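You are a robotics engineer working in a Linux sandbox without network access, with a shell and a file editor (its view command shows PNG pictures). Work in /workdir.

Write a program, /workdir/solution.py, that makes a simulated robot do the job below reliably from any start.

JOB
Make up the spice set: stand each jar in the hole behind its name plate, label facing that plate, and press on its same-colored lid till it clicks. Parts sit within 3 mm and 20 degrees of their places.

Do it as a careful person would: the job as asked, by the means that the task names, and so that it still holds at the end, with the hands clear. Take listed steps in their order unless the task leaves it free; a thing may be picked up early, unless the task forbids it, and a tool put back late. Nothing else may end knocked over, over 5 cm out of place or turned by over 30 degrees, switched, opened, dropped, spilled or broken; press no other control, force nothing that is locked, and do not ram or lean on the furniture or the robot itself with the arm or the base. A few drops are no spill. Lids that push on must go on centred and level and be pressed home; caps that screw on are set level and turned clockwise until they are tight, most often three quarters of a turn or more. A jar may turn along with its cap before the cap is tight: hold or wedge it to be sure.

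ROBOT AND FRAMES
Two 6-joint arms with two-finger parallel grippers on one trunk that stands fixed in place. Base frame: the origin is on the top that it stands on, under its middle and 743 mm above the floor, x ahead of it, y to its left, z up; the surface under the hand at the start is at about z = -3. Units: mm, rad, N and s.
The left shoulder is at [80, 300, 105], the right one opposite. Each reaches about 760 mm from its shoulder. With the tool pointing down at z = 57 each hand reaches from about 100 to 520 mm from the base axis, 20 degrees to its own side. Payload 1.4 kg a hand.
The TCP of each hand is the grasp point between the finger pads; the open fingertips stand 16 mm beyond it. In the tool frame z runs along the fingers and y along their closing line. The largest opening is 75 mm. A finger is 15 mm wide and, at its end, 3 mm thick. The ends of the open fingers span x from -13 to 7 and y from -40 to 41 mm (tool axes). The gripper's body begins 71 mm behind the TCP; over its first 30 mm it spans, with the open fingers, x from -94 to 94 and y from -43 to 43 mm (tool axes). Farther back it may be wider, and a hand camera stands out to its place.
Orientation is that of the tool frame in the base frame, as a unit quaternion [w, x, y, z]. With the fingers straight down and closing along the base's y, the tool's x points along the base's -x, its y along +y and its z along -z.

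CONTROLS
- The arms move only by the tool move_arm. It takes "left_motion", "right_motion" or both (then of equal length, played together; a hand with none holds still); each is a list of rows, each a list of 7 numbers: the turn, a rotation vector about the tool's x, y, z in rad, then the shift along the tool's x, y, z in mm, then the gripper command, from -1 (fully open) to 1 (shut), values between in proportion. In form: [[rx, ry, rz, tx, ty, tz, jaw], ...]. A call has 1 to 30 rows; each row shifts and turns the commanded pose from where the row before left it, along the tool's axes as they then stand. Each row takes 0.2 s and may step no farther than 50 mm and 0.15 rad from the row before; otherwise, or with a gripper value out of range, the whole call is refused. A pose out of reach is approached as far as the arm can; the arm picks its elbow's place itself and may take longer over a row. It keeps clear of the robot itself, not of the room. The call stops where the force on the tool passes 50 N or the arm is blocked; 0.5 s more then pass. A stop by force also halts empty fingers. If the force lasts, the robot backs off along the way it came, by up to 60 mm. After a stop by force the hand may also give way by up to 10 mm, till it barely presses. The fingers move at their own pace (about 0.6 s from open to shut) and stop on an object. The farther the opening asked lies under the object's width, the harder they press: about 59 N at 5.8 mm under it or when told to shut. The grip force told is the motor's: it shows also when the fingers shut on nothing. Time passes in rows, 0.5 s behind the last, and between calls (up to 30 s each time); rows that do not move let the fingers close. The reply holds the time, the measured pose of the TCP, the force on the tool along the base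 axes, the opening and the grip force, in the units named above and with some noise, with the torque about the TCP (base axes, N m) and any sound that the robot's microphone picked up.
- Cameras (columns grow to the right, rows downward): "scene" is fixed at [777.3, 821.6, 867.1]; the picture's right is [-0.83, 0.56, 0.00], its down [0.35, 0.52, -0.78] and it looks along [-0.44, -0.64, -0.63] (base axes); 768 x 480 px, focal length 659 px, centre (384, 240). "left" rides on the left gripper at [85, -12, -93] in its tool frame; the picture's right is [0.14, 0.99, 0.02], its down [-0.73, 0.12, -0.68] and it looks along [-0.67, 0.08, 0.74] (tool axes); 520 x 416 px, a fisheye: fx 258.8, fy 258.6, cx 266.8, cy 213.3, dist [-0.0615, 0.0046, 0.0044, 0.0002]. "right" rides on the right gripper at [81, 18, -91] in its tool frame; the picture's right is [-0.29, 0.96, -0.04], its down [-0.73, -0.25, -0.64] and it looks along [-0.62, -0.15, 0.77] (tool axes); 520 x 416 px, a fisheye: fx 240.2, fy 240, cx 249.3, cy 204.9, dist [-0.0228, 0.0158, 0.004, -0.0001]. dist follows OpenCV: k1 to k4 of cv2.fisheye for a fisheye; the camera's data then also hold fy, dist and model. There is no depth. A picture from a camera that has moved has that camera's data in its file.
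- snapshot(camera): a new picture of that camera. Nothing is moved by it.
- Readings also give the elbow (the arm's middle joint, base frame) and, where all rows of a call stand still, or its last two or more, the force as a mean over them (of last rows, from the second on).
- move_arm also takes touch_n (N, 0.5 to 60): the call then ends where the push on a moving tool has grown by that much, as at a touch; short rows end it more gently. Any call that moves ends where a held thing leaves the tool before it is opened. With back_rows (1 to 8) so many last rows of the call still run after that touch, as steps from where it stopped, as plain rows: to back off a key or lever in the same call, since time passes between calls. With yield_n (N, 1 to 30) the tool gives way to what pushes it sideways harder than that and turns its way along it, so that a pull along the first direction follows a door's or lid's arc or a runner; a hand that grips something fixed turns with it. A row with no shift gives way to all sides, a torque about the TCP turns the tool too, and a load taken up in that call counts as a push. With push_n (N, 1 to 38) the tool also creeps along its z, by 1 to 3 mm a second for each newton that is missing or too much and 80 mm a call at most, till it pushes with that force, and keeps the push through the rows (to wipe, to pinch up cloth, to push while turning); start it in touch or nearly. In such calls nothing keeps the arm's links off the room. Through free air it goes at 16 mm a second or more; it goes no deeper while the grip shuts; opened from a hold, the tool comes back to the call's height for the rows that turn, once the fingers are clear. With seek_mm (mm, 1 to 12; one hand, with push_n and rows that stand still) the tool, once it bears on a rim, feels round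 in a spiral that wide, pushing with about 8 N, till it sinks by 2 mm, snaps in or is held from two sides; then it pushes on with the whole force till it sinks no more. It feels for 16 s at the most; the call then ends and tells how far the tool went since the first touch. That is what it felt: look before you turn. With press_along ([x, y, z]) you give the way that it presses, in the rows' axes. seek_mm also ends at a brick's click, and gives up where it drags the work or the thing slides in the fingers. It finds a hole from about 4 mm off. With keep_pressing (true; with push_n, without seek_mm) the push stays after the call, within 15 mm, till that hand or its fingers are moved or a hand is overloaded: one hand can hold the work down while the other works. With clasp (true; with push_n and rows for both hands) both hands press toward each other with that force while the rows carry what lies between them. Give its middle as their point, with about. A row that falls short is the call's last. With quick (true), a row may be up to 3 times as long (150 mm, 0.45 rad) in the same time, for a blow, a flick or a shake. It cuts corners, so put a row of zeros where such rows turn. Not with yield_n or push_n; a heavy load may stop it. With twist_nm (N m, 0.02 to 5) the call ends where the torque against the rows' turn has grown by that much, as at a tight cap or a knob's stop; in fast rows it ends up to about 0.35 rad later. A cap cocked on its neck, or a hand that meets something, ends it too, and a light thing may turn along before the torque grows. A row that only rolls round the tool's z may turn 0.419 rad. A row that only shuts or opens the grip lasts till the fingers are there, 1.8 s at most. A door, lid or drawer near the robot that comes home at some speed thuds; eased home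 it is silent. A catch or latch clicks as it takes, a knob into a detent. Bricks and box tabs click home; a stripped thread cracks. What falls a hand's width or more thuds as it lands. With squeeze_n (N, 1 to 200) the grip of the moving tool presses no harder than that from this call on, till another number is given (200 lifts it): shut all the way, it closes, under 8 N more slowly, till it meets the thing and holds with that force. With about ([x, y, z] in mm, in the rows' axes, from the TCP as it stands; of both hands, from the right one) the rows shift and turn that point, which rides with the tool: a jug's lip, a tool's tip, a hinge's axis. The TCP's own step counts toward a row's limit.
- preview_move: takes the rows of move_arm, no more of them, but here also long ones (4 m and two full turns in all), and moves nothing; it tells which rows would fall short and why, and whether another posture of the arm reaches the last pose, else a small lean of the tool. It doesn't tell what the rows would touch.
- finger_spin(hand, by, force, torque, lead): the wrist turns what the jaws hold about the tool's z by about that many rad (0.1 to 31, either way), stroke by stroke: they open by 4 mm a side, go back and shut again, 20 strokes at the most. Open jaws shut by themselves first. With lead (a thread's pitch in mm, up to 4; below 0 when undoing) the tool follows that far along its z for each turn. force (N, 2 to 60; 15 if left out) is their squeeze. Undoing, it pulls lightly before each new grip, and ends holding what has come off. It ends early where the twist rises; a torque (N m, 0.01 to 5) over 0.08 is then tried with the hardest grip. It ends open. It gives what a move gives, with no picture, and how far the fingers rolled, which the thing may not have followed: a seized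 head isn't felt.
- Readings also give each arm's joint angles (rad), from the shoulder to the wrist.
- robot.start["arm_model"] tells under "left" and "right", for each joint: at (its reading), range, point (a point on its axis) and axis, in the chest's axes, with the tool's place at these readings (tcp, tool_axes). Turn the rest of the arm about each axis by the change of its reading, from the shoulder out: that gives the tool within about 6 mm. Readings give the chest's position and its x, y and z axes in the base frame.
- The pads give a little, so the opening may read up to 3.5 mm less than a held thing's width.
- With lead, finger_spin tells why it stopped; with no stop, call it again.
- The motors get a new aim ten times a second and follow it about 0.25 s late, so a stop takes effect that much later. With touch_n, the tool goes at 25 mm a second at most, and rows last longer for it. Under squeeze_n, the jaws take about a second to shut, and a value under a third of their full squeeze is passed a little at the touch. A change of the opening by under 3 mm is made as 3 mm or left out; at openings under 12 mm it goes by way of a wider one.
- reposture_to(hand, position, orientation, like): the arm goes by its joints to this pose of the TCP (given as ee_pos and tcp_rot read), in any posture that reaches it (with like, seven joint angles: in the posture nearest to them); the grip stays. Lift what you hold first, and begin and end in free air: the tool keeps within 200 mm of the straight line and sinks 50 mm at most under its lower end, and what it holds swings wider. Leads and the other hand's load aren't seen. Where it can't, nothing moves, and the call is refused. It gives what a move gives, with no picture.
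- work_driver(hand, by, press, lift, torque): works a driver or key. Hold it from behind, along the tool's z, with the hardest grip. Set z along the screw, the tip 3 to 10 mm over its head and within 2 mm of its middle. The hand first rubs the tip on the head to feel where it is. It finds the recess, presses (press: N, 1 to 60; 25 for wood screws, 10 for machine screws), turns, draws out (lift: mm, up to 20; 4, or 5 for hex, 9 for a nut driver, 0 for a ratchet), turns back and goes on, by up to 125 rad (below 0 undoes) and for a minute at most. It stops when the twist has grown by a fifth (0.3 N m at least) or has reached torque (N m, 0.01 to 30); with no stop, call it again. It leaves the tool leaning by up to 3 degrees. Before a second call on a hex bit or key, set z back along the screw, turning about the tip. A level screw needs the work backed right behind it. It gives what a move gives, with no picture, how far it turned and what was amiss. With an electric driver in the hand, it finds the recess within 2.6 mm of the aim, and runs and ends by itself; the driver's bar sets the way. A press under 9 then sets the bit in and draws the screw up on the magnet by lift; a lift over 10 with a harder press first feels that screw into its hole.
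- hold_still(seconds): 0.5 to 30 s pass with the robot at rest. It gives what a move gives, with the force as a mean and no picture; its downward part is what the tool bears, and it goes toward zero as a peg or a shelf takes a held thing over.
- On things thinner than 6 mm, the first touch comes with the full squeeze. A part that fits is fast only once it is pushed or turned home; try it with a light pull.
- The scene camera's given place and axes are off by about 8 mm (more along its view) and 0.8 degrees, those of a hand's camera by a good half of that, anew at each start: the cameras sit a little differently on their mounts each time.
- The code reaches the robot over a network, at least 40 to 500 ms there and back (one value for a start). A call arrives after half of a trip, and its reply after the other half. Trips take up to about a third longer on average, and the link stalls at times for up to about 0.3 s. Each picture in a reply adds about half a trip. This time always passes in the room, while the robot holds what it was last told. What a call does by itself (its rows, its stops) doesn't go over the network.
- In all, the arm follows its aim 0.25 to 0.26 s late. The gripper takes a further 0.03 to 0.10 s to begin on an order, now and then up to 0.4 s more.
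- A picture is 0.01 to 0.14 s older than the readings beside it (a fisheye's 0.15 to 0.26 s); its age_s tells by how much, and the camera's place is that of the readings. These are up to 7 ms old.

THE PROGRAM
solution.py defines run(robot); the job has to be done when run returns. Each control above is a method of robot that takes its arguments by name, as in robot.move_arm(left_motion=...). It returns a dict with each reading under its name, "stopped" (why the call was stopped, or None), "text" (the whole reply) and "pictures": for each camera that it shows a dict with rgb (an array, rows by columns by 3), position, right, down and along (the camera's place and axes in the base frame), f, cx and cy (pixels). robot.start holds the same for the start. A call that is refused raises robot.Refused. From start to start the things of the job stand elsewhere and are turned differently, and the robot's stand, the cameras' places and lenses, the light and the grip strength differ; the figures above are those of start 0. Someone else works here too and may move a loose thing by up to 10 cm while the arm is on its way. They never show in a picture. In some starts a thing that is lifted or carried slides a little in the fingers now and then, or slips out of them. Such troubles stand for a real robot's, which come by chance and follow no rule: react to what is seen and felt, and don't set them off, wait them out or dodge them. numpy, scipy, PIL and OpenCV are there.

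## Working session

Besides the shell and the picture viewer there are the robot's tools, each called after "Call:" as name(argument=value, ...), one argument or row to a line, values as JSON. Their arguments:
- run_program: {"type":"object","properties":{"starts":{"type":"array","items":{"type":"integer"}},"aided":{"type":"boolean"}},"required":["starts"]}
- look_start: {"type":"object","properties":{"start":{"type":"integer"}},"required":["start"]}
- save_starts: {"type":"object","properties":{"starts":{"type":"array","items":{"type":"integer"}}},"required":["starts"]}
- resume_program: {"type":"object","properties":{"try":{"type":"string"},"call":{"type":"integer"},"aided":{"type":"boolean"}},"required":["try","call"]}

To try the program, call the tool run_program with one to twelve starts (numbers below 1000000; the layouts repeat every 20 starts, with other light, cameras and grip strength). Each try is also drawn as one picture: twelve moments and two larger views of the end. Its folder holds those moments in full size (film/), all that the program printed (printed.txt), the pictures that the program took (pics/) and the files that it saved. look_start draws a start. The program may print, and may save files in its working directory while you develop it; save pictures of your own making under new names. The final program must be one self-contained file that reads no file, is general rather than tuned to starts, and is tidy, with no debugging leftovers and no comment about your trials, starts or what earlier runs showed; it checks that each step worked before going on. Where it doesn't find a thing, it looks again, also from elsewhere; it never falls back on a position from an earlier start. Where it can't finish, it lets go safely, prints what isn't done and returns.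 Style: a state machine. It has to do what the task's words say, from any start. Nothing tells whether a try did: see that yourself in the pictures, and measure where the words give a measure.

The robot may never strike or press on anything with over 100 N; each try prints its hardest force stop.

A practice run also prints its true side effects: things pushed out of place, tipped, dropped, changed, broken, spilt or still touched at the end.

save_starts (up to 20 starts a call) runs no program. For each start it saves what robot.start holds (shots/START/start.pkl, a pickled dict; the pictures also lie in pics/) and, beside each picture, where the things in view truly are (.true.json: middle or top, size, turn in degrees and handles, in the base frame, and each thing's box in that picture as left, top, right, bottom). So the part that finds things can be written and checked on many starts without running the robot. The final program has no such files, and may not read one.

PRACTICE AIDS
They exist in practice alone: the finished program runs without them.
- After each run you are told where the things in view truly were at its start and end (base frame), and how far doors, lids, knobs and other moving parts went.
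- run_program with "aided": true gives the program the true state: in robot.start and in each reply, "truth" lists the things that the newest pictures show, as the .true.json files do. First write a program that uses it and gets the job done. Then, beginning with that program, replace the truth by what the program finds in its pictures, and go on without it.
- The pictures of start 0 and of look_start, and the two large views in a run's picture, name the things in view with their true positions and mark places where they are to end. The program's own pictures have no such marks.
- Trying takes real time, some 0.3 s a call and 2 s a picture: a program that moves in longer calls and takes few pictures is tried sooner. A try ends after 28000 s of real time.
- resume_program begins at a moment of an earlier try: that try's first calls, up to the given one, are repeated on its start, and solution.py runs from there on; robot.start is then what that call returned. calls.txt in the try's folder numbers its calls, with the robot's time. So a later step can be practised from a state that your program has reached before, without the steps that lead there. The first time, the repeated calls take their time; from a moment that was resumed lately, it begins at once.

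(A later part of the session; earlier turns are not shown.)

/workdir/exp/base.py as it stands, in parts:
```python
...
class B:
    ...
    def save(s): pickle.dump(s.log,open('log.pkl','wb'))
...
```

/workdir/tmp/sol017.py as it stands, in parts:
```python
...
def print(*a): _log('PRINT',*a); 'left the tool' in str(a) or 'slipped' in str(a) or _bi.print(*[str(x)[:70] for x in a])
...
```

View /workdir/tmp/s63_last.png

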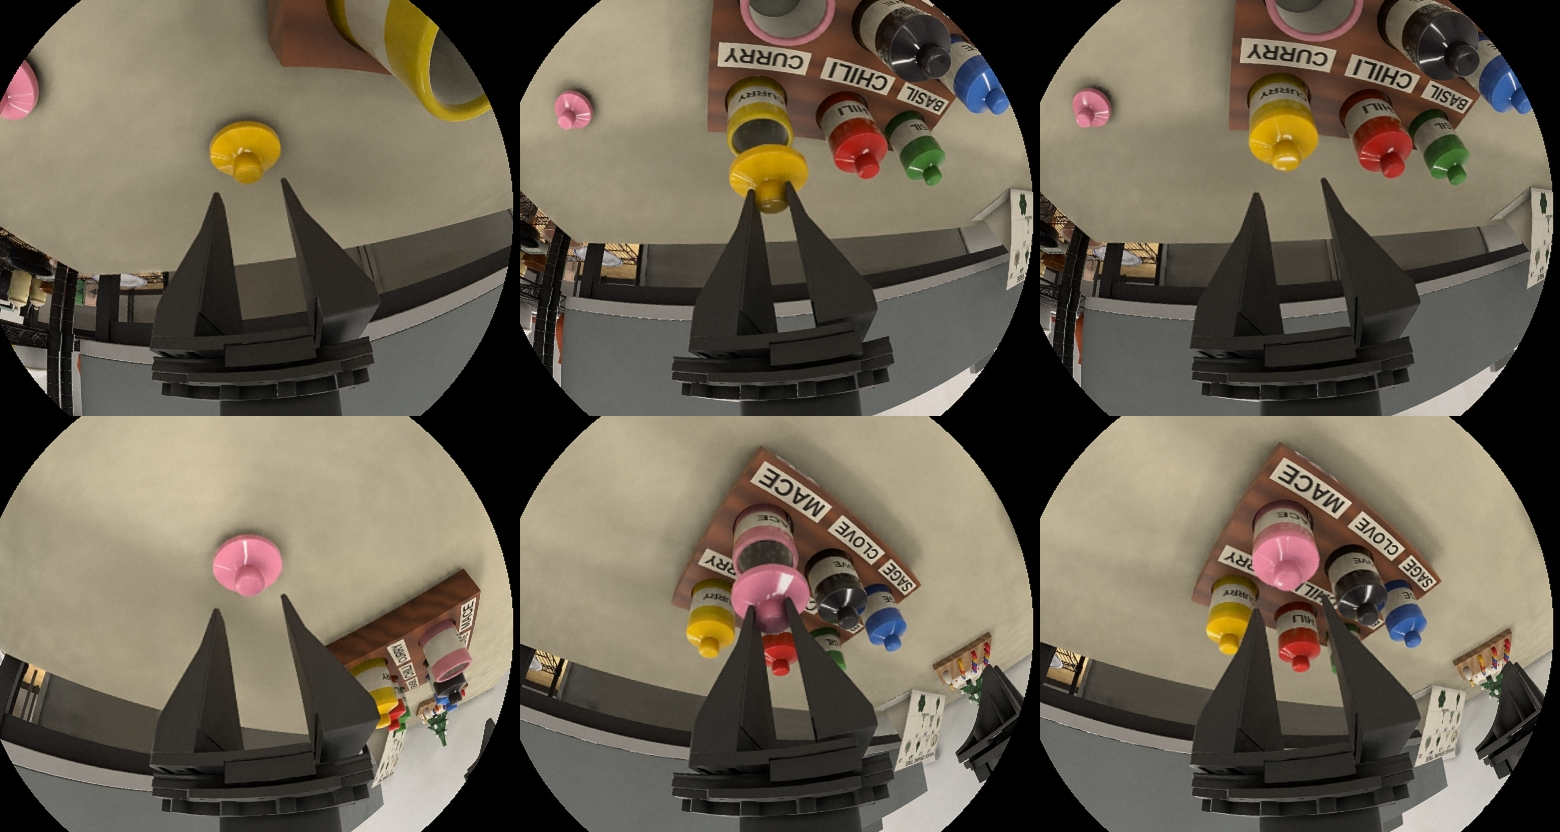

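Call:
run_program(
  starts=[70,71,72,73,74,75,76,77,78,79],
)

```text
start 70: the program ran to its end; ended at 491 s after 263 calls; force stops 0; side effects: none; picture: runs/021_start70/film.png
truly, at the start (base frame, mm): wooden spice rack middle [445.0, 25.0, 14.0], turned 9.0 degrees; basil jar middle [424.0, 163.0, 30.0], turned -69.0 degrees; chili jar middle [176.0, 364.0, 30.0], turned 83.0 degrees; curry jar middle [265.0, 270.0, 30.0], turned -97.0 degrees; sage jar middle [164.0, 118.0, 30.0], turned -83.0 degrees; clove jar middle [257.0, 138.0, 30.0], turned -80.0 degrees; mace jar middle [193.0, 237.0, 30.0], turned -76.0 degrees; green jar lid middle [352.0, -230.0, 13.0], turned 115.0 degrees; red jar lid middle [561.0, -284.0, 13.0], turned 107.0 degrees; yellow jar lid middle [456.0, -141.0, 13.0], turned 84.0 degrees; blue jar lid middle [260.0, -295.0, 13.0], turned 125.0 degrees; black jar lid middle [280.0, -160.0, 13.0], turned -65.0 degrees; pink jar lid middle [418.0, -215.0, 13.0], turned 24.0 degrees; yellow peg light middle [215.0, 521.0, 22.0], turned 140.0 degrees; yellow peg light middle [184.0, 546.0, 22.0], turned 140.0 degrees; white bulb middle [215.0, 582.0, 27.0], turned 140.0 degrees
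truly, at the end (base frame, mm): wooden spice rack middle [445.0, 25.0, 14.0], turned 9.0 degrees; basil jar middle [356.0, 71.0, 45.0], turned 9.0 degrees; chili jar middle [436.0, 83.0, 45.0], turned 7.0 degrees; curry jar middle [517.0, 96.0, 45.0], turned 8.0 degrees; sage jar middle [369.0, -22.0, 45.0], turned 7.0 degrees; clove jar middle [451.0, -11.0, 45.0], turned 9.0 degrees; mace jar middle [531.0, 3.0, 45.0], turned 7.0 degrees; green jar lid middle [356.0, 71.0, 87.0], turned 33.0 degrees; red jar lid middle [436.0, 83.0, 87.0], turned -157.0 degrees; yellow jar lid middle [517.0, 96.0, 87.0], turned 130.0 degrees; blue jar lid middle [369.0, -22.0, 87.0], turned 46.0 degrees; black jar lid middle [451.0, -11.0, 87.0], turned 54.0 degrees; pink jar lid middle [531.0, 3.0, 87.0], turned 68.0 degrees; red peg light middle [162.0, 457.0, 22.0], turned 140.0 degrees; red peg light middle [188.0, 489.0, 22.0], turned 140.0 degrees; yellow peg light middle [215.0, 521.0, 22.0], turned 140.0 degrees
The spice set is made up.

start 71: the program ran to its end; ended at 549 s after 284 calls; force stops 0; side effects: none; picture: runs/021_start71/film.png
truly, at the start (base frame, mm): wooden spice rack middle [386.0, -27.0, 13.0], turned -108.0 degrees; basil jar middle [460.0, 225.0, 28.0], turned 3.0 degrees; chili jar middle [280.0, 371.0, 28.0], turned -123.0 degrees; curry jar middle [416.0, 321.0, 28.0], turned -78.0 degrees; sage jar middle [267.0, 200.0, 28.0], turned -102.0 degrees; clove jar middle [415.0, 157.0, 28.0], turned -70.0 degrees; mace jar middle [340.0, 188.0, 28.0], turned -91.0 degrees; green jar lid middle [170.0, -240.0, 12.0], turned 56.0 degrees; red jar lid middle [427.0, -249.0, 12.0], turned -52.0 degrees; yellow jar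 lid middle [334.0, -183.0, 12.0], turned 149.0 degrees; blue jar lid middle [157.0, -306.0, 12.0], turned 96.0 degrees; black jar lid middle [146.0, -6.0, 12.0], turned 57.0 degrees; pink jar lid middle [357.0, -256.0, 12.0], turned 89.0 degrees; red peg light middle [458.0, 464.0, 22.0], turned 131.0 degrees; red peg light middle [432.0, 495.0, 22.0], turned 131.0 degrees; red peg light middle [491.0, 492.0, 22.0], turned 131.0 degrees
truly, at the end (base frame, mm): wooden spice rack middle [386.0, -27.0, 13.0], turned -108.0 degrees; basil jar middle [467.0, 31.0, 43.0], turned -108.0 degrees; chili jar middle [442.0, -44.0, 43.0], turned -112.0 degrees; curry jar middle [416.0, -122.0, 43.0], turned -108.0 degrees; sage jar middle [377.0, 59.0, 43.0], turned -108.0 degrees; clove jar middle [352.0, -17.0, 43.0], turned -108.0 degrees; mace jar middle [329.0, -93.0, 43.0], turned -107.0 degrees; green jar lid middle [467.0, 31.0, 85.0], turned -33.0 degrees; red jar lid middle [442.0, -44.0, 85.0], turned 14.0 degrees; yellow jar lid middle [416.0, -122.0, 85.0], turned -180.0 degrees; blue jar lid middle [377.0, 59.0, 85.0], turned 79.0 degrees; black jar lid middle [352.0, -17.0, 85.0], turned 49.0 degrees; pink jar lid middle [329.0, -93.0, 85.0], turned -46.0 degrees; tall mug middle [165.0, 506.0, 51.0], turned -118.0 degrees; red peg light middle [458.0, 464.0, 22.0], turned 131.0 degrees; red peg light middle [432.0, 495.0, 22.0], turned 131.0 degrees
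The spice set is made up.

start 72: the program ran to its end; ended at 595 s after 293 calls; force stops 0; side effects: none; picture: runs/021_start72/film.png
truly, at the start (base frame, mm): wooden spice rack middle [406.0, -49.0, 7.0], turned 15.0 degrees; basil jar middle [508.0, 158.0, 22.0], turned -75.0 degrees; chili jar middle [312.0, 292.0, 22.0], turned -126.0 degrees; curry jar middle [405.0, 222.0, 22.0], turned -31.0 degrees; sage jar middle [179.0, 40.0, 22.0], turned -2.0 degrees; clove jar middle [343.0, 134.0, 22.0], turned -52.0 degrees; mace jar middle [244.0, 180.0, 22.0], turned -68.0 degrees; green jar lid middle [189.0, -293.0, 6.0], turned -53.0 degrees; red jar lid middle [333.0, -307.0, 6.0], turned 47.0 degrees; yellow jar lid middle [425.0, -201.0, 6.0], turned -140.0 degrees; blue jar lid middle [319.0, -373.0, 6.0], turned 100.0 degrees; black jar lid middle [168.0, -127.0, 6.0], turned 119.0 degrees; pink jar lid middle [419.0, -293.0, 6.0], turned 107.0 degrees; red peg light middle [365.0, 413.0, 17.0], turned 114.0 degrees; red peg light middle [325.0, 395.0, 17.0], turned 114.0 degrees; yellow peg light middle [404.0, 431.0, 17.0], turned 114.0 degrees
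truly, at the end (base frame, mm): wooden spice rack middle [406.0, -49.0, 7.0], turned 15.0 degrees; basil jar middle [316.0, -14.0, 37.0], turned 12.0 degrees; chili jar middle [392.0, 5.0, 37.0], turned 13.0 degrees; curry jar middle [467.0, 26.0, 37.0], turned 22.0 degrees; sage jar middle [340.0, -101.0, 37.0], turned 14.0 degrees; clove jar middle [415.0, -82.0, 37.0], turned 13.0 degrees; mace jar middle [492.0, -61.0, 37.0], turned 15.0 degrees; green jar lid middle [316.0, -14.0, 77.0], turned 155.0 degrees; red jar lid middle [392.0, 5.0, 77.0], turned 66.0 degrees; yellow jar lid middle [467.0, 27.0, 77.0], turned -64.0 degrees; blue jar lid middle [340.0, -101.0, 77.0], turned 36.0 degrees; black jar lid middle [415.0, -82.0, 77.0], turned 62.0 degrees; pink jar lid middle [492.0, -61.0, 77.0], turned 19.0 degrees; red peg light middle [325.0, 395.0, 17.0], turned 114.0 degrees; red peg light middle [308.0, 433.0, 17.0], turned 114.0 degrees; red peg light middle [365.0, 413.0, 17.0], turned 114.0 degrees
The spice set is made up.

start 73: the program ran to its end; ended at 633 s after 307 calls; force stops 0; side effects: none; picture: runs/021_start73/film.png
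truly, at the start (base frame, mm): wooden spice rack middle [360.0, -9.0, 6.0], turned 178.0 degrees; basil jar middle [442.0, 201.0, 21.0], turned -24.0 degrees; chili jar middle [231.0, 314.0, 21.0], turned -90.0 degrees; curry jar middle [404.0, 302.0, 21.0], turned -138.0 degrees; sage jar middle [239.0, 151.0, 21.0], turned -102.0 degrees; clove jar middle [307.0, 152.0, 21.0], turned -51.0 degrees; mace jar middle [344.0, 279.0, 21.0], turned -66.0 degrees; green jar lid middle [201.0, -184.0, 5.0], turned 76.0 degrees; red jar lid middle [517.0, -313.0, 5.0], turned 66.0 degrees; yellow jar lid middle [476.0, -185.0, 5.0], turned 58.0 degrees; blue jar lid middle [284.0, -364.0, 5.0], turned -152.0 degrees; black jar lid middle [292.0, -223.0, 5.0], turned 94.0 degrees; pink jar lid middle [262.0, -299.0, 5.0], turned 72.0 degrees; yellow peg light middle [414.0, 460.0, 18.0], turned 74.0 degrees; red peg light middle [371.0, 473.0, 18.0], turned 74.0 degrees; polka dot tree ornament middle [593.0, 346.0, 68.0], turned 136.0 degrees
truly, at the end (base frame, mm): wooden spice rack middle [359.0, -10.0, 6.0], turned 178.0 degrees; basil jar middle [434.0, -66.0, 35.0], turned 178.0 degrees; chili jar middle [358.0, -63.0, 35.0], turned 178.0 degrees; curry jar middle [282.0, -61.0, 35.0], turned 177.0 degrees; sage jar middle [436.0, 22.0, 35.0], turned 173.0 degrees; clove jar middle [359.0, 24.0, 35.0], turned 178.0 degrees; mace jar middle [285.0, 25.0, 35.0], turned 178.0 degrees; green jar lid middle [434.0, -66.0, 74.0], turned 8.0 degrees; red jar lid middle [358.0, -63.0, 74.0], turned 173.0 degrees; yellow jar lid middle [282.0, -61.0, 74.0], turned 125.0 degrees; blue jar lid middle [436.0, 22.0, 74.0], turned 19.0 degrees; black jar lid middle [359.0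, 24.0, 74.0], turned 83.0 degrees; pink jar lid middle [285.0, 25.0, 74.0], turned -154.0 degrees; red peg light middle [328.0, 485.0, 18.0], turned 74.0 degrees; red peg light middle [371.0, 473.0, 18.0], turned 74.0 degrees; yellow peg light middle [414.0, 460.0, 18.0], turned 74.0 degrees
The spice set is made up.

start 74: the program ran to its end; ended at 770 s after 392 calls; force stops 0; side effects: none; picture: runs/021_start74/film.png
truly, at the start (base frame, mm): wooden spice rack middle [387.0, -47.0, 16.0], turned 8.0 degrees; basil jar middle [471.0, 162.0, 32.0], turned -58.0 degrees; chili jar middle [409.0, 210.0, 32.0], turned -113.0 degrees; curry jar middle [367.0, 313.0, 32.0], turned -127.0 degrees; sage jar middle [197.0, 133.0, 32.0], turned -136.0 degrees; clove jar middle [372.0, 117.0, 32.0], turned -44.0 degrees; mace jar middle [329.0, 220.0, 32.0], turned -111.0 degrees; green jar lid middle [132.0, -205.0, 15.0], turned 82.0 degrees; red jar lid middle [226.0, -300.0, 15.0], turned 108.0 degrees; yellow jar lid middle [385.0, -224.0, 15.0], turned -105.0 degrees; blue jar lid middle [224.0, -399.0, 15.0], turned -42.0 degrees; black jar lid middle [191.0, -104.0, 15.0], turned 75.0 degrees; pink jar lid middle [477.0, -239.0, 15.0], turned 122.0 degrees; white bulb middle [347.0, 511.0, 32.0], turned 43.0 degrees; yellow peg light middle [282.0, 520.0, 27.0], turned 43.0 degrees; yellow peg light middle [313.0, 548.0, 27.0], turned 43.0 degrees
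truly, at the end (base frame, mm): wooden spice rack middle [387.0, -47.0, 16.0], turned 8.0 degrees; basil jar middle [300.0, -2.0, 46.0], turned 8.0 degrees; chili jar middle [379.0, 8.0, 46.0], turned 9.0 degrees; curry jar middle [457.0, 21.0, 46.0], turned 7.0 degrees; sage jar middle [313.0, -93.0, 46.0], turned 8.0 degrees; clove jar middle [392.0, -81.0, 46.0], turned 8.0 degrees; mace jar middle [471.0, -69.0, 46.0], turned 12.0 degrees; red jar lid middle [379.0, 8.0, 87.0], turned 31.0 degrees; yellow jar lid middle [457.0, 21.0, 87.0], turned -90.0 degrees; blue jar lid middle [313.0, -93.0, 87.0], turned -77.0 degrees; black jar lid middle [392.0, -81.0, 87.0], turned 85.0 degrees; pink jar lid middle [471.0, -69.0, 87.0], turned 21.0 degrees; yellow peg light middle [282.0, 520.0, 27.0], turned 43.0 degrees; white bulb middle [347.0, 511.0, 32.0], turned 43.0 degrees; red peg light middle [252.0, 552.0, 27.0], turned 43.0 degrees; yellow peg light middle [313.0, 548.0, 27.0], turned 43.0 degrees
carry: stopped in row 5 (left hand): the held thing left the tool; the commanded pose is now the measured one
The black jar slipped out of the fingers.
carry: stopped in row 5 (left hand): the held thing left the tool; the commanded pose is now the measured one
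The black jar slipped out of the fingers.
The spice set is made up.

start 75: the program ran to its end; ended at 706 s after 321 calls; force stops 0; side effects: none; picture: runs/021_start75/film.png
truly, at the start (base frame, mm): wooden spice rack middle [350.0, -69.0, 13.0], turned 179.0 degrees; basil jar middle [512.0, 203.0, 29.0], turned -124.0 degrees; chili jar middle [234.0, 314.0, 29.0], turned -108.0 degrees; curry jar middle [534.0, 279.0, 29.0], turned -49.0 degrees; sage jar middle [343.0, 150.0, 29.0], turned -100.0 degrees; clove jar middle [418.0, 141.0, 29.0], turned -94.0 degrees; mace jar middle [256.0, 168.0, 29.0], turned -76.0 degrees; green jar lid middle [240.0, -284.0, 12.0], turned 86.0 degrees; red jar lid middle [485.0, -288.0, 12.0], turned -10.0 degrees; yellow jar lid middle [376.0, -239.0, 12.0], turned 96.0 degrees; blue jar lid middle [311.0, -369.0, 12.0], turned 163.0 degrees; black jar lid middle [198.0, -190.0, 12.0], turned 79.0 degrees; pink jar lid middle [276.0, -220.0, 12.0], turned 82.0 degrees; white bulb middle [398.0, 442.0, 25.0], turned 33.0 degrees; yellow peg light middle [342.0, 459.0, 20.0], turned 33.0 degrees; yellow peg light middle [373.0, 480.0, 20.0], turned 33.0 degrees
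truly, at the end (base frame, mm): wooden spice rack middle [349.0, -69.0, 13.0], turned 179.0 degrees; basil jar middle [430.0, -130.0, 44.0], turned 180.0 degrees; chili jar middle [348.0, -129.0, 44.0], turned 176.0 degrees; curry jar middle [267.0, -127.0, 44.0], turned 178.0 degrees; sage jar middle [432.0, -35.0, 44.0], turned 176.0 degrees; clove jar middle [351.0, -35.0, 44.0], turned 179.0 degrees; mace jar middle [270.0, -33.0, 44.0], turned 179.0 degrees; green jar lid middle [430.0, -130.0, 86.0], turned -31.0 degrees; red jar lid middle [348.0, -129.0, 86.0], turned 27.0 degrees; yellow jar lid middle [267.0, -127.0, 86.0], turned -147.0 degrees; blue jar lid middle [432.0, -35.0, 86.0], turned -49.0 degrees; black jar lid middle [351.0, -35.0, 86.0], turned -128.0 degrees; pink jar lid middle [270.0, -33.0, 86.0], turned -23.0 degrees; yellow peg light middle [342.0, 459.0, 20.0], turned 33.0 degrees; white bulb middle [398.0, 442.0, 25.0], turned 33.0 degrees; red peg light middle [321.0, 492.0, 20.0], turned 33.0 degrees
The spice set is made up.

start 76: the program ran to its end; ended at 827 s after 363 calls; force stops 0; side effects: none; picture: runs/021_start76/film.png
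truly, at the start (base frame, mm): wooden spice rack middle [468.0, 4.0, 14.0], turned -87.0 degrees; basil jar middle [487.0, 188.0, 29.0], turned -72.0 degrees; chili jar middle [362.0, 419.0, 29.0], turned 37.0 degrees; curry jar middle [388.0, 304.0, 29.0], turned -118.0 degrees; sage jar middle [304.0, 122.0, 29.0], turned -106.0 degrees; clove jar middle [367.0, 189.0, 29.0], turned -47.0 degrees; mace jar middle [239.0, 254.0, 29.0], turned -40.0 degrees; green jar lid middle [214.0, -123.0, 12.0], turned 100.0 degrees; red jar lid middle [466.0, -274.0, 12.0], turned 122.0 degrees; yellow jar lid middle [276.0, -51.0, 12.0], turned 69.0 degrees; blue jar lid middle [378.0, -339.0, 12.0], turned -134.0 degrees; pink jar lid middle [333.0, -214.0, 12.0], turned 141.0 degrees; kraft paper roll middle [216.0, 477.0, 122.0], turned 127.0 degrees; tall plastic beaker middle [655.0, -247.0, 57.0], turned -170.0 degrees; polka dot tree ornament middle [547.0, 514.0, 75.0], turned 56.0 degrees; white bulb middle [331.0, 578.0, 27.0], turned 33.0 degrees
truly, at the end (base frame, mm): wooden spice rack middle [468.0, 4.0, 14.0], turned -87.0 degrees; basil jar middle [521.0, 84.0, 43.0], turned -90.0 degrees; chili jar middle [525.0, 7.0, 43.0], turned -88.0 degrees; curry jar middle [529.0, -72.0, 43.0], turned -88.0 degrees; sage jar middle [429.0, 80.0, 43.0], turned -87.0 degrees; clove jar middle [434.0, 1.0, 43.0], turned -87.0 degrees; mace jar middle [439.0, -76.0, 43.0], turned -84.0 degrees; green jar lid middle [521.0, 84.0, 84.0], turned -145.0 degrees; red jar lid middle [525.0, 7.0, 84.0], turned -122.0 degrees; yellow jar lid middle [529.0, -72.0, 84.0], turned 11.0 degrees; blue jar lid middle [429.0, 80.0, 84.0], turned -15.0 degrees; black jar lid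 middle [434.0, 1.0, 84.0], turned -145.0 degrees; pink jar lid middle [439.0, -76.0, 84.0], turned 106.0 degrees; kraft paper roll middle [216.0, 477.0, 122.0], turned 127.0 degrees; white bulb middle [331.0, 578.0, 27.0], turned 33.0 degrees; polka dot tree ornament middle [547.0, 514.0, 75.0], turned 56.0 degrees
release: the arm fell short
carry: stopped in row 6 (left hand): the held thing left the tool; the commanded pose is now the measured one
The black jar slipped out of the fingers.
The spice set is made up.

start 77: the program ran to its end; ended at 683 s after 280 calls; force stops 0; side effects: none; picture: runs/021_start77/film.png
truly, at the start (base frame, mm): wooden spice rack middle [277.0, -124.0, 6.0], turned 94.0 degrees; basil jar middle [469.0, 90.0, 21.0], turned -82.0 degrees; chili jar middle [294.0, 266.0, 21.0], turned -143.0 degrees; curry jar middle [495.0, 199.0, 21.0], turned -102.0 degrees; sage jar middle [220.0, 83.0, 21.0], turned -83.0 degrees; clove jar middle [359.0, 90.0, 21.0], turned -106.0 degrees; mace jar middle [201.0, 155.0, 21.0], turned 125.0 degrees; green jar lid middle [159.0, -350.0, 5.0], turned 171.0 degrees; red jar lid middle [408.0, -420.0, 5.0], turned -97.0 degrees; yellow jar lid middle [484.0, -162.0, 5.0], turned 75.0 degrees; blue jar lid middle [238.0, -434.0, 5.0], turned -92.0 degrees; black jar lid middle [234.0, -315.0, 5.0], turned 134.0 degrees; pink jar lid middle [497.0, -266.0, 5.0], turned -95.0 degrees; white bulb middle [334.0, 442.0, 20.0], turned 56.0 degrees; yellow peg light middle [277.0, 436.0, 15.0], turned 56.0 degrees; yellow peg light middle [298.0, 467.0, 15.0], turned 56.0 degrees
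truly, at the end (base frame, mm): wooden spice rack middle [277.0, -124.0, 6.0], turned 94.0 degrees; basil jar middle [228.0, -201.0, 35.0], turned 98.0 degrees; chili jar middle [224.0, -127.0, 35.0], turned 92.0 degrees; curry jar middle [218.0, -56.0, 35.0], turned 94.0 degrees; sage jar middle [314.0, -195.0, 35.0], turned 95.0 degrees; clove jar middle [309.0, -122.0, 35.0], turned 95.0 degrees; mace jar middle [304.0, -48.0, 35.0], turned 95.0 degrees; green jar lid middle [228.0, -201.0, 72.0], turned 146.0 degrees; red jar lid middle [224.0, -127.0, 72.0], turned 149.0 degrees; yellow jar lid middle [218.0, -56.0, 72.0], turned -178.0 degrees; blue jar lid middle [314.0, -195.0, 72.0], turned 145.0 degrees; black jar lid middle [309.0, -122.0, 72.0], turned 125.0 degrees; pink jar lid middle [304.0, -48.0, 72.0], turned 4.0 degrees; yellow peg light middle [277.0, 436.0, 15.0], turned 56.0 degrees; white bulb middle [334.0, 442.0, 20.0], turned 56.0 degrees; red peg light middle [245.0, 458.0, 15.0], turned 56.0 degrees
The spice set is made up.

start 78: the program ran to its end; ended at 671 s after 302 calls; force stops 0; side effects: none; picture: runs/021_start78/film.png
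truly, at the start (base frame, mm): wooden spice rack middle [346.0, -91.0, 16.0], turned 179.0 degrees; basil jar middle [501.0, 109.0, 31.0], turned -96.0 degrees; chili jar middle [145.0, 168.0, 31.0], turned -52.0 degrees; curry jar middle [397.0, 178.0, 31.0], turned -68.0 degrees; sage jar middle [314.0, 56.0, 31.0], turned -98.0 degrees; clove jar middle [423.0, 43.0, 31.0], turned -83.0 degrees; mace jar middle [209.0, 74.0, 31.0], turned -140.0 degrees; green jar lid middle [215.0, -341.0, 15.0], turned 67.0 degrees; red jar lid middle [515.0, -425.0, 15.0], turned 84.0 degrees; yellow jar lid middle [477.0, -241.0, 15.0], turned 91.0 degrees; blue jar lid middle [444.0, -401.0, 15.0], turned 118.0 degrees; black jar lid middle [371.0, -260.0, 15.0], turned 100.0 degrees; pink jar lid middle [326.0, -343.0, 15.0], turned 86.0 degrees; yellow peg light middle [349.0, 478.0, 25.0], turned 85.0 degrees; red peg light middle [307.0, 481.0, 25.0], turned 85.0 degrees; white bulb middle [400.0, 513.0, 30.0], turned 85.0 degrees
truly, at the end (base frame, mm): wooden spice rack middle [346.0, -91.0, 16.0], turned 179.0 degrees; basil jar middle [421.0, -147.0, 45.0], turned 179.0 degrees; chili jar middle [345.0, -145.0, 45.0], turned 178.0 degrees; curry jar middle [270.0, -144.0, 45.0], turned 179.0 degrees; sage jar middle [422.0, -60.0, 45.0], turned 180.0 degrees; clove jar middle [347.0, -58.0, 45.0], turned 179.0 degrees; mace jar middle [270.0, -56.0, 45.0], turned -178.0 degrees; green jar lid middle [421.0, -147.0, 84.0], turned -147.0 degrees; red jar lid middle [345.0, -145.0, 84.0], turned 114.0 degrees; yellow jar lid middle [270.0, -144.0, 84.0], turned 177.0 degrees; blue jar lid middle [422.0, -60.0, 84.0], turned -134.0 degrees; black jar lid middle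 [347.0, -58.0, 84.0], turned 61.0 degrees; pink jar lid middle [270.0, -56.0, 84.0], turned 160.0 degrees; red peg light middle [266.0, 485.0, 25.0], turned 85.0 degrees; red peg light middle [307.0, 481.0, 25.0], turned 85.0 degrees; yellow peg light middle [349.0, 478.0, 25.0], turned 85.0 degrees
The spice set is made up.

start 79: the program ran to its end; ended at 677 s after 326 calls; force stops 0; side effects: none; picture: runs/021_start79/film.png
truly, at the start (base frame, mm): wooden spice rack middle [471.0, -99.0, 10.0], turned 11.0 degrees; basil jar middle [394.0, 200.0, 24.0], turned -120.0 degrees; chili jar middle [157.0, 172.0, 24.0], turned 135.0 degrees; curry jar middle [488.0, 207.0, 24.0], turned -101.0 degrees; sage jar middle [305.0, 21.0, 24.0], turned -93.0 degrees; clove jar middle [283.0, 117.0, 24.0], turned -52.0 degrees; mace jar middle [278.0, 254.0, 24.0], turned -98.0 degrees; green jar lid middle [231.0, -295.0, 9.0], turned 124.0 degrees; red jar lid middle [513.0, -360.0, 9.0], turned 141.0 degrees; yellow jar lid middle [261.0, -114.0, 9.0], turned 99.0 degrees; blue jar lid middle [436.0, -413.0, 9.0], turned 144.0 degrees; black jar lid middle [138.0, -132.0, 9.0], turned 107.0 degrees; pink jar lid middle [362.0, -298.0, 9.0], turned 112.0 degrees; white bulb middle [291.0, 510.0, 28.0], turned 87.0 degrees; yellow peg light middle [238.0, 470.0, 22.0], turned 87.0 degrees; yellow peg light middle [240.0, 513.0, 22.0], turned 87.0 degrees
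truly, at the end (base frame, mm): wooden spice rack middle [471.0, -99.0, 10.0], turned 11.0 degrees; basil jar middle [391.0, -62.0, 38.0], turned 11.0 degrees; chili jar middle [462.0, -48.0, 38.0], turned 12.0 degrees; curry jar middle [533.0, -33.0, 38.0], turned 12.0 degrees; sage jar middle [406.0, -144.0, 38.0], turned 13.0 degrees; clove jar middle [478.0, -129.0, 38.0], turned 8.0 degrees; mace jar middle [549.0, -115.0, 38.0], turned 10.0 degrees; green jar lid middle [391.0, -62.0, 75.0], turned -55.0 degrees; red jar lid middle [462.0, -48.0, 75.0], turned -139.0 degrees; yellow jar lid middle [533.0, -33.0, 75.0], turned 49.0 degrees; blue jar lid middle [406.0, -144.0, 75.0], turned -81.0 degrees; black jar lid middle [478.0, -129.0, 75.0], turned 171.0 degrees; pink jar lid middle [549.0, -115.0, 75.0], turned 84.0 degrees; yellow peg light middle [238.0, 470.0, 22.0], turned 87.0 degrees; white bulb middle [291.0, 510.0, 28.0], turned 87.0 degrees; yellow peg light middle [240.0, 513.0, 22.0], turned 87.0 degrees
The spice set is made up.
```

View /workdir/runs/021_start74/film.png

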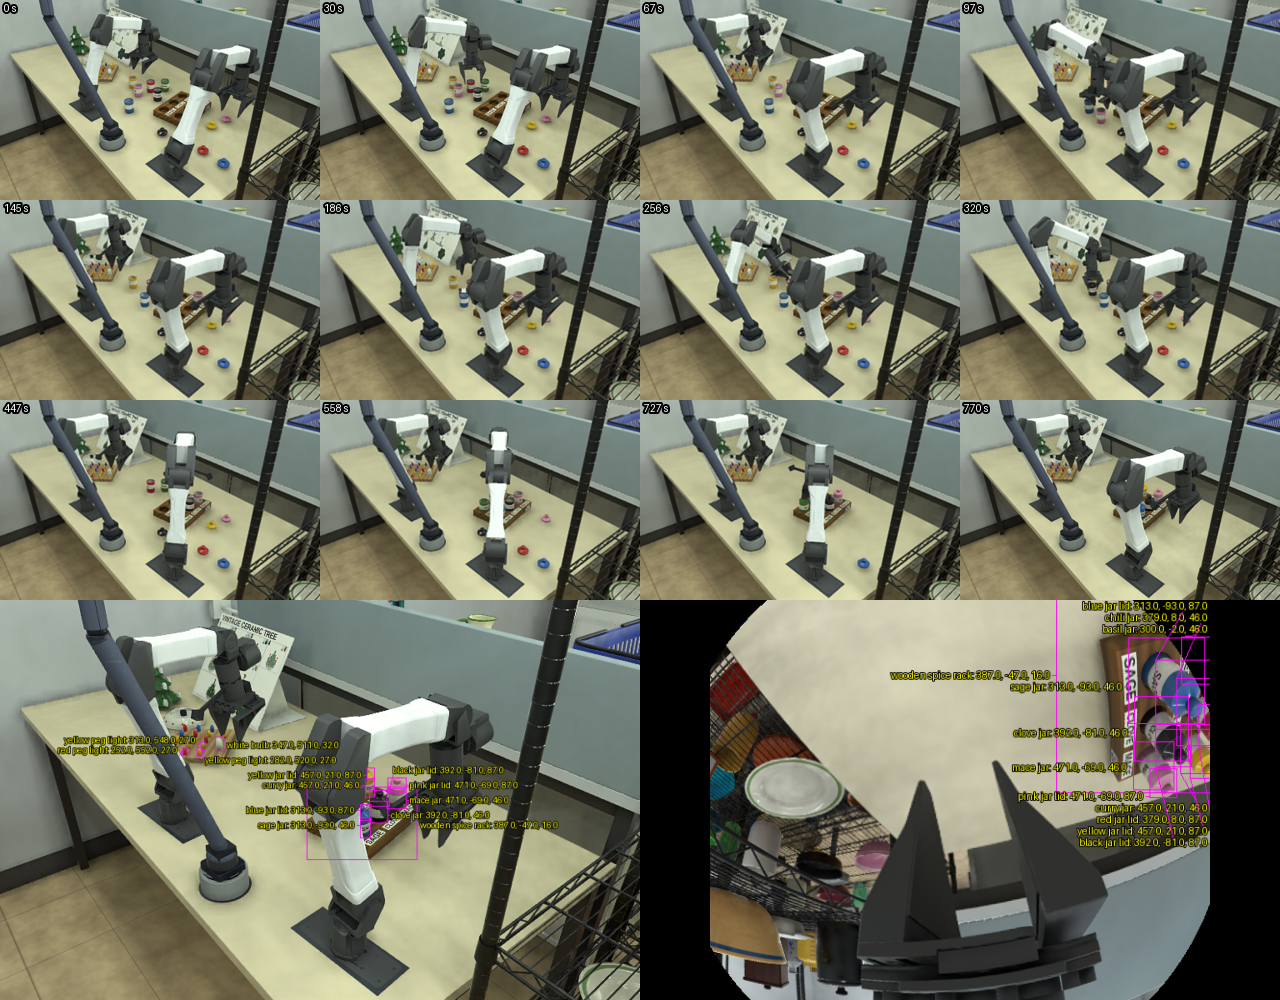

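View /workdir/runs/021_start76/film.png

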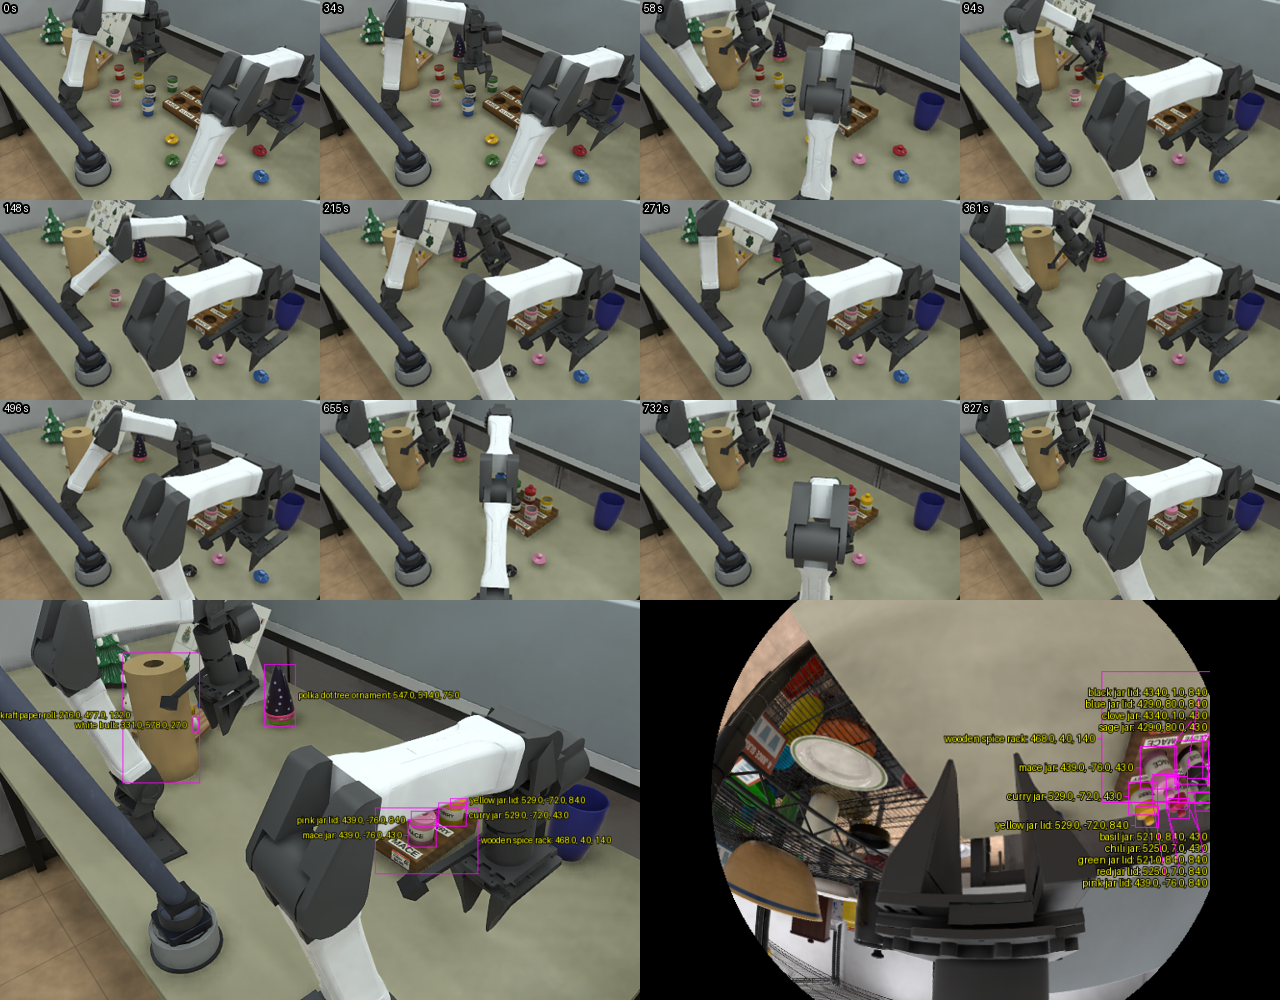

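```bash
cd /workdir; ls runs/021_start74/pics/*.png | xargs -n1 basename | tr '\n' ' '; echo; echo; ls runs/021_start76/pics/*.png | xargs -n1 basename | tr '\n' ' '
```

```text
000_left.png 000_right.png 000_scene.png 003_left.png 005_left.png 008_left.png 010_left.png 013_left.png 015_left.png 016_scene.png 020_right.png 022_right.png 025_right.png 027_right.png 030_right.png 032_right.png 034_scene.png 039_left.png 048_left.png 056_left.png 063_right.png 073_right.png 082_right.png 087_left.png 091_left.png 104_left.png 106_left.png 110_left.png 126_left.png 127_scene.png 129_left.png 131_left.png 135_left.png 146_left.png 154_left.png 159_left.png 161_left.png 166_right.png 170_left.png 180_left.png 187_left.png 190_left.png 193_left.png 196_left.png 204_left.png 214_left.png 216_left.png 227_left.png 235_left.png 241_right.png 253_right.png 261_right.png 266_left.png 276_left.png 286_left.png 288_left.png 298_left.png 306_left.png 310_right.png 317_right.png 328_right.png 330_right.png 342_right.png 354_right.png 356_right.png 363_right.png 377_right.png 379_right.png 387_right.png 398_right.png 400_right.png 406_right.png 417_right.png 420_right.png 427_right.png 438_right.png 

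000_left.png 000_right.png 000_scene.png 003_left.png 005_left.png 008_left.png 011_left.png 014_left.png 017_left.png 018_scene.png 022_right.png 025_right.png 027_right.png 030_right.png 034_right.png 037_right.png 038_scene.png 045_left.png 053_left.png 063_left.png 066_left.png 078_left.png 096_left.png 105_left.png 113_left.png 116_left.png 126_left.png 137_left.png 140_left.png 158_left.png 159_scene.png 161_left.png 165_left.png 168_left.png 180_left.png 187_left.png 191_left.png 193_left.png 196_left.png 205_left.png 214_left.png 217_left.png 221_left.png 235_left.png 242_left.png 244_left.png 252_left.png 263_left.png 266_left.png 278_left.png 289_left.png 293_right.png 302_right.png 317_right.png 320_right.png 333_right.png 343_right.png 345_right.png 353_right.png 364_right.png 367_right.png 376_right.png 390_right.png 392_right.png 400_right.png 412_right.png 
```

```bash
cd /workdir; python3 -c "
from PIL import Image, ImageDraw
fs=['74/pics/328_right','74/pics/354_right','74/pics/377_right','74/pics/398_right','74/pics/417_right','74/pics/438_right']
def sheet(fs,out):
    W=Image.new('RGB',(520*3,416*((len(fs)+2)//3)))
    for i,f in enumerate(fs):
        im=Image.open('runs/021_start'+f+'.png').convert('RGB').resize((520,416))
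        ImageDraw.Draw(im).text((4,4),f,fill=(255,255,0))
        W.paste(im,((i%3)*520,(i//3)*416))
    W.save(out)
sheet(fs,'tmp/s74_last.png')
sheet(['74/pics/087_left','74/pics/104_left','74/pics/106_left','74/pics/126_left','74/pics/129_left','74/pics/131_left','76/pics/140_left','76/pics/158_left','76/pics/165_left'],'tmp/s74_slips.png')
"
```

```text
(no output)
```

View /workdir/tmp/s74_last.png

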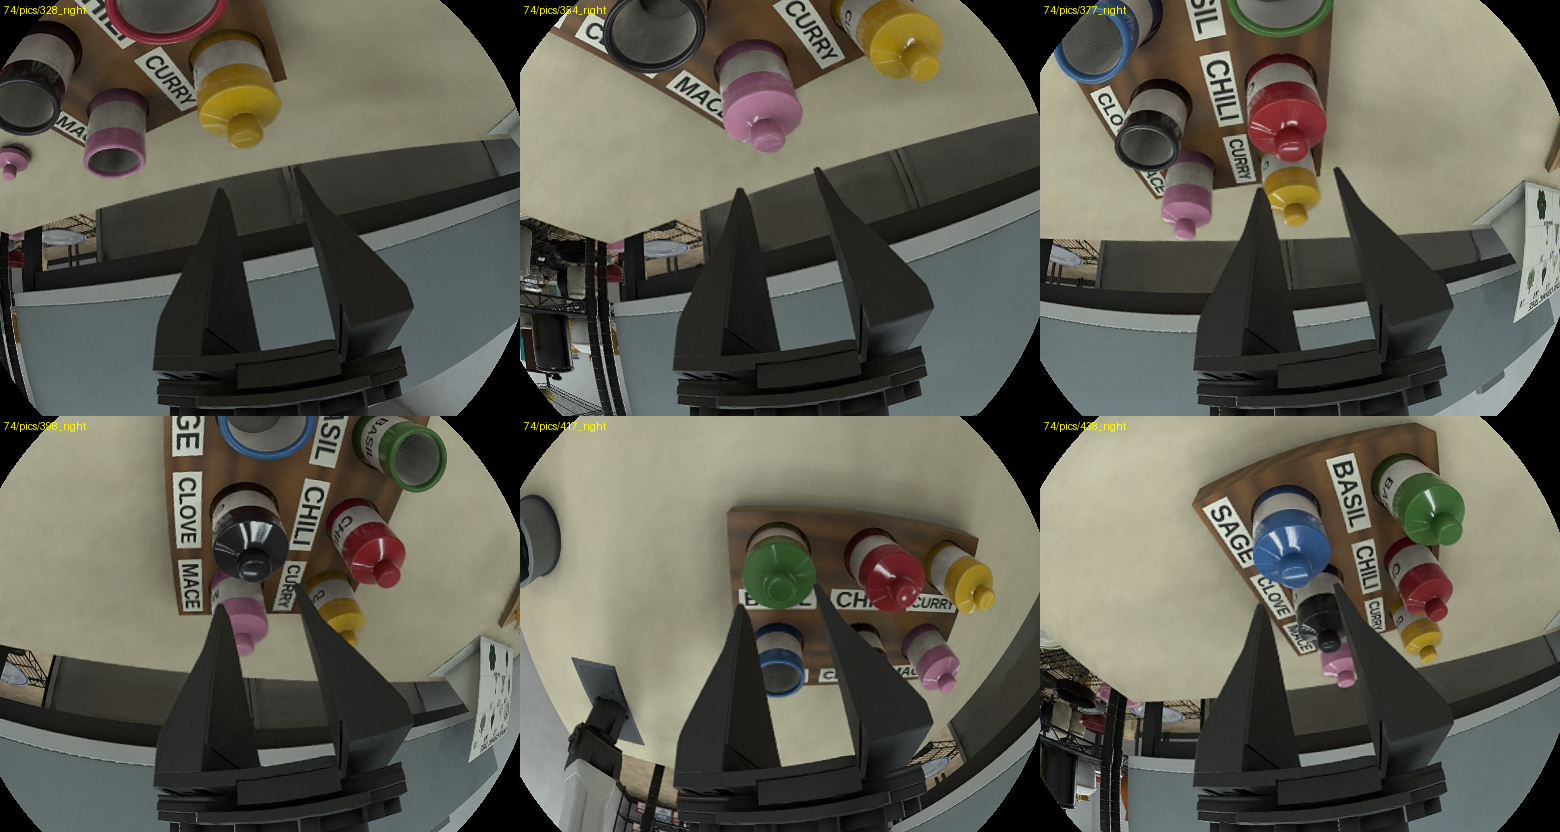

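View /workdir/tmp/s74_slips.png

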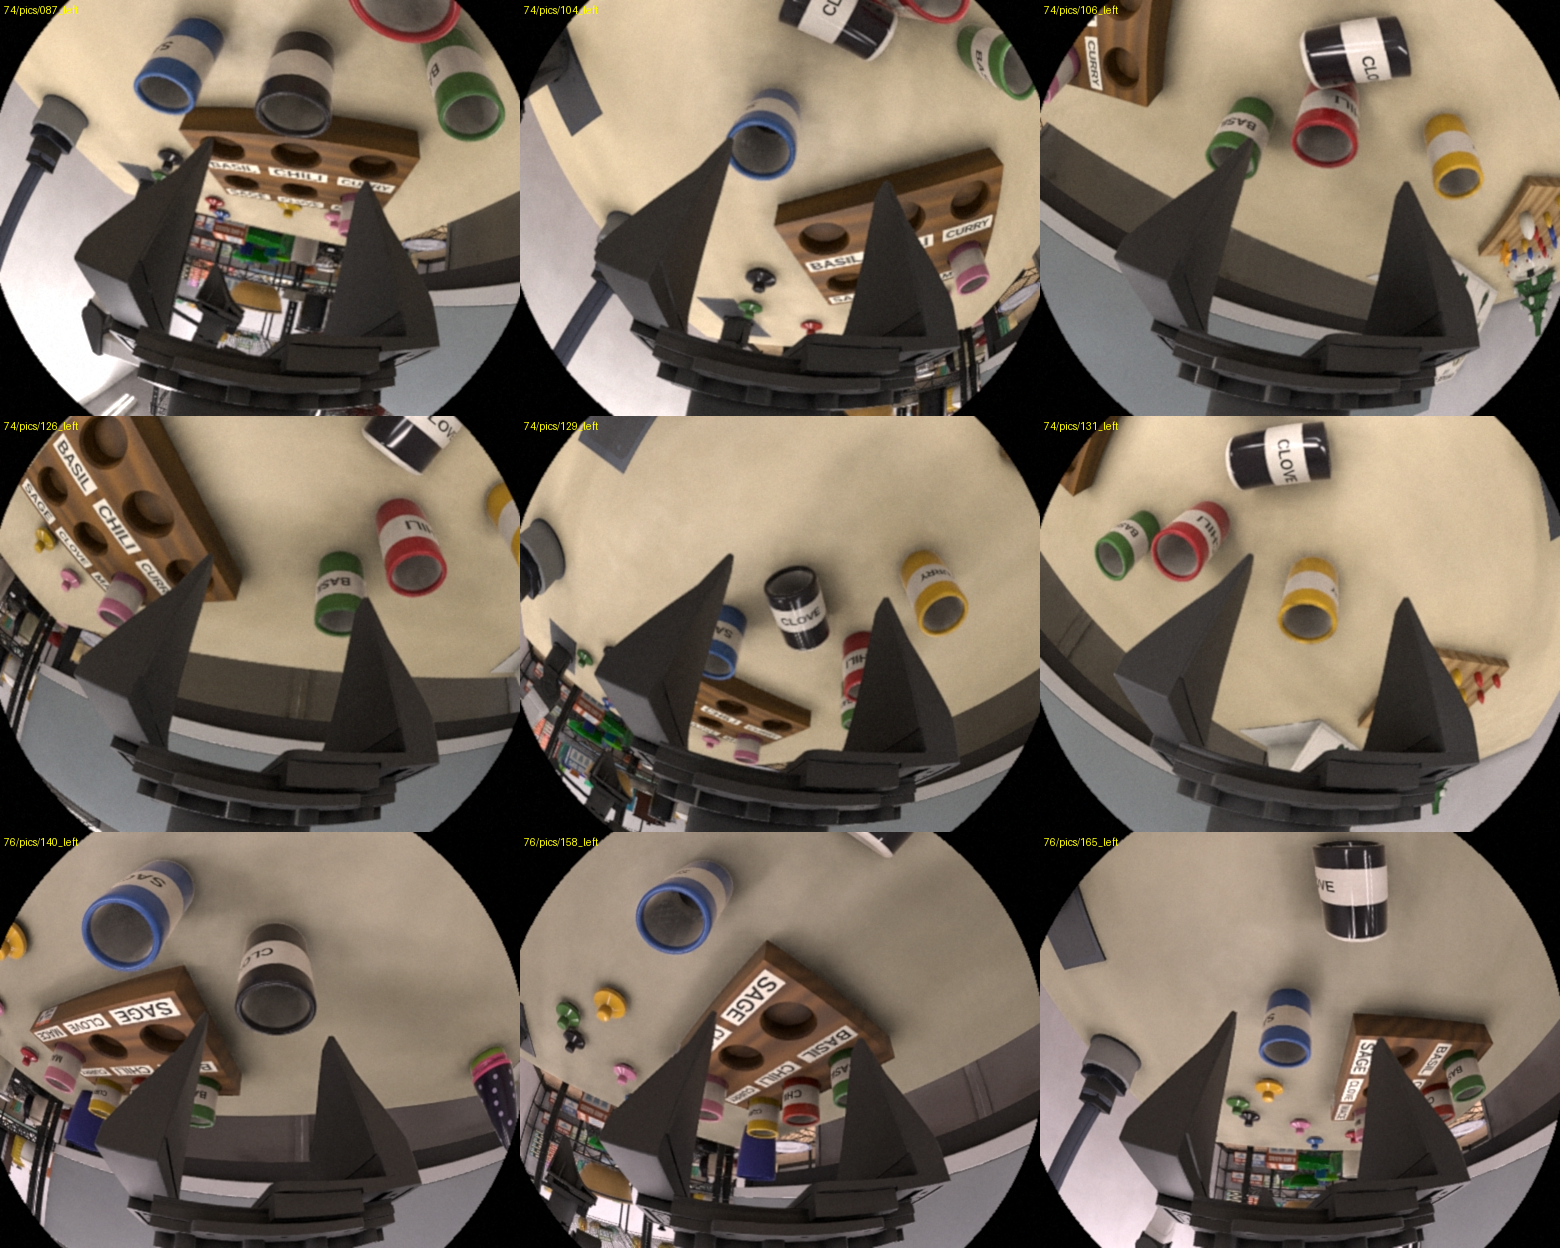

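```bash
cd /workdir; cmp solution.py runs/021_start79/solution.py && echo "solution.py = the one that ran"; grep -nE "open\(|truth|pickle|imwrite|\.save\(|^import|^from" solution.py | head -20
cat > tmp/meas21.py <<'E'
import numpy as np
from scipy.optimize import least_squares
D={
70:((445,25,9),[(356,71,9),(436,83,7),(517,96,8),(369,-22,7),(451,-11,9),(531,3,7)]),
71:((386,-27,-108),[(467,31,-108),(442,-44,-112),(416,-122,-108),(377,59,-108),(352,-17,-108),(329,-93,-107)]),
72:((406,-49,15),[(316,-14,12),(392,5,13),(467,26,22),(340,-101,14),(415,-82,13),(492,-61,15)]),
73:((359,-10,178),[(434,-66,178),(358,-63,178),(282,-61,177),(436,22,173),(359,24,178),(285,25,178)]),
74:((387,-47,8),[(300,-2,8),(379,8,9),(457,21,7),(313,-93,8),(392,-81,8),(471,-69,12)]),
75:((349,-69,179),[(430,-130,180),(348,-129,176),(267,-127,178),(432,-35,176),(351,-35,179),(270,-33,179)]),
76:((468,4,-87),[(521,84,-90),(525,7,-88),(529,-72,-88),(429,80,-87),(434,1,-87),(439,-76,-84)]),
77:((277,-124,94),[(228,-201,98),(224,-127,92),(218,-56,94),(314,-195,95),(309,-122,95),(304,-48,95)]),
78:((346,-91,179),[(421,-147,179),(345,-145,178),(270,-144,179),(422,-60,180),(347,-58,179),(270,-56,-178)]),
79:((471,-99,11),[(391,-62,11),(462,-48,12),(533,-33,12),(406,-144,13),(478,-129,8),(549,-115,10)])}
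L={}
for s,(r,js) in D.items():
    a=np.radians(r[2]); R=np.array([[np.cos(a),np.sin(a)],[-np.sin(a),np.cos(a)]])
    L[s]=(np.array(js)[:,:2]-r[:2])@R.T
def grid(p,b,f): return p*np.array([[-1,b],[0,b],[1,b],[-1,f],[0,f],[1,f]])
x=least_squares(lambda x:np.concatenate([(L[s]-grid(x[2+i],x[0],x[1])).ravel() for i,s in enumerate(L)]),[.7,-.4]+[78]*10).x
for i,s in enumerate(L):
    e=np.linalg.norm(L[s]-grid(x[2+i],x[0],x[1]),axis=1)
    y=[abs((j[2]-D[s][0][2]+180)%360-180) for j in D[s][1]]
    print(s,'pitch %.1f'%x[2+i],'max off %.1f mm'%e.max(),'max turn',max(y))
E
python3 tmp/meas21.py
```

```text
solution.py = the one that ran
6:import re
7:from collections import Counter
8:from dataclasses import dataclass
9:from enum import Enum, auto
11:import cv2
12:import numpy as np
13:from scipy import ndimage
14:from scipy.optimize import linear_sum_assignment
15:from scipy.spatial.transform import Rotation
70 pitch 81.7 max off 1.2 mm max turn 2
71 pitch 80.4 max off 1.4 mm max turn 4
72 pitch 78.3 max off 1.7 mm max turn 7
73 pitch 75.5 max off 2.0 mm max turn 5
74 pitch 79.3 max off 1.7 mm max turn 4
75 pitch 81.5 max off 2.0 mm max turn 3
76 pitch 78.4 max off 1.4 mm max turn 3
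77 pitch 73.6 max off 1.9 mm max turn 4
78 pitch 75.7 max off 1.3 mm max turn 3
79 pitch 72.5 max off 1.3 mm max turn 3
```

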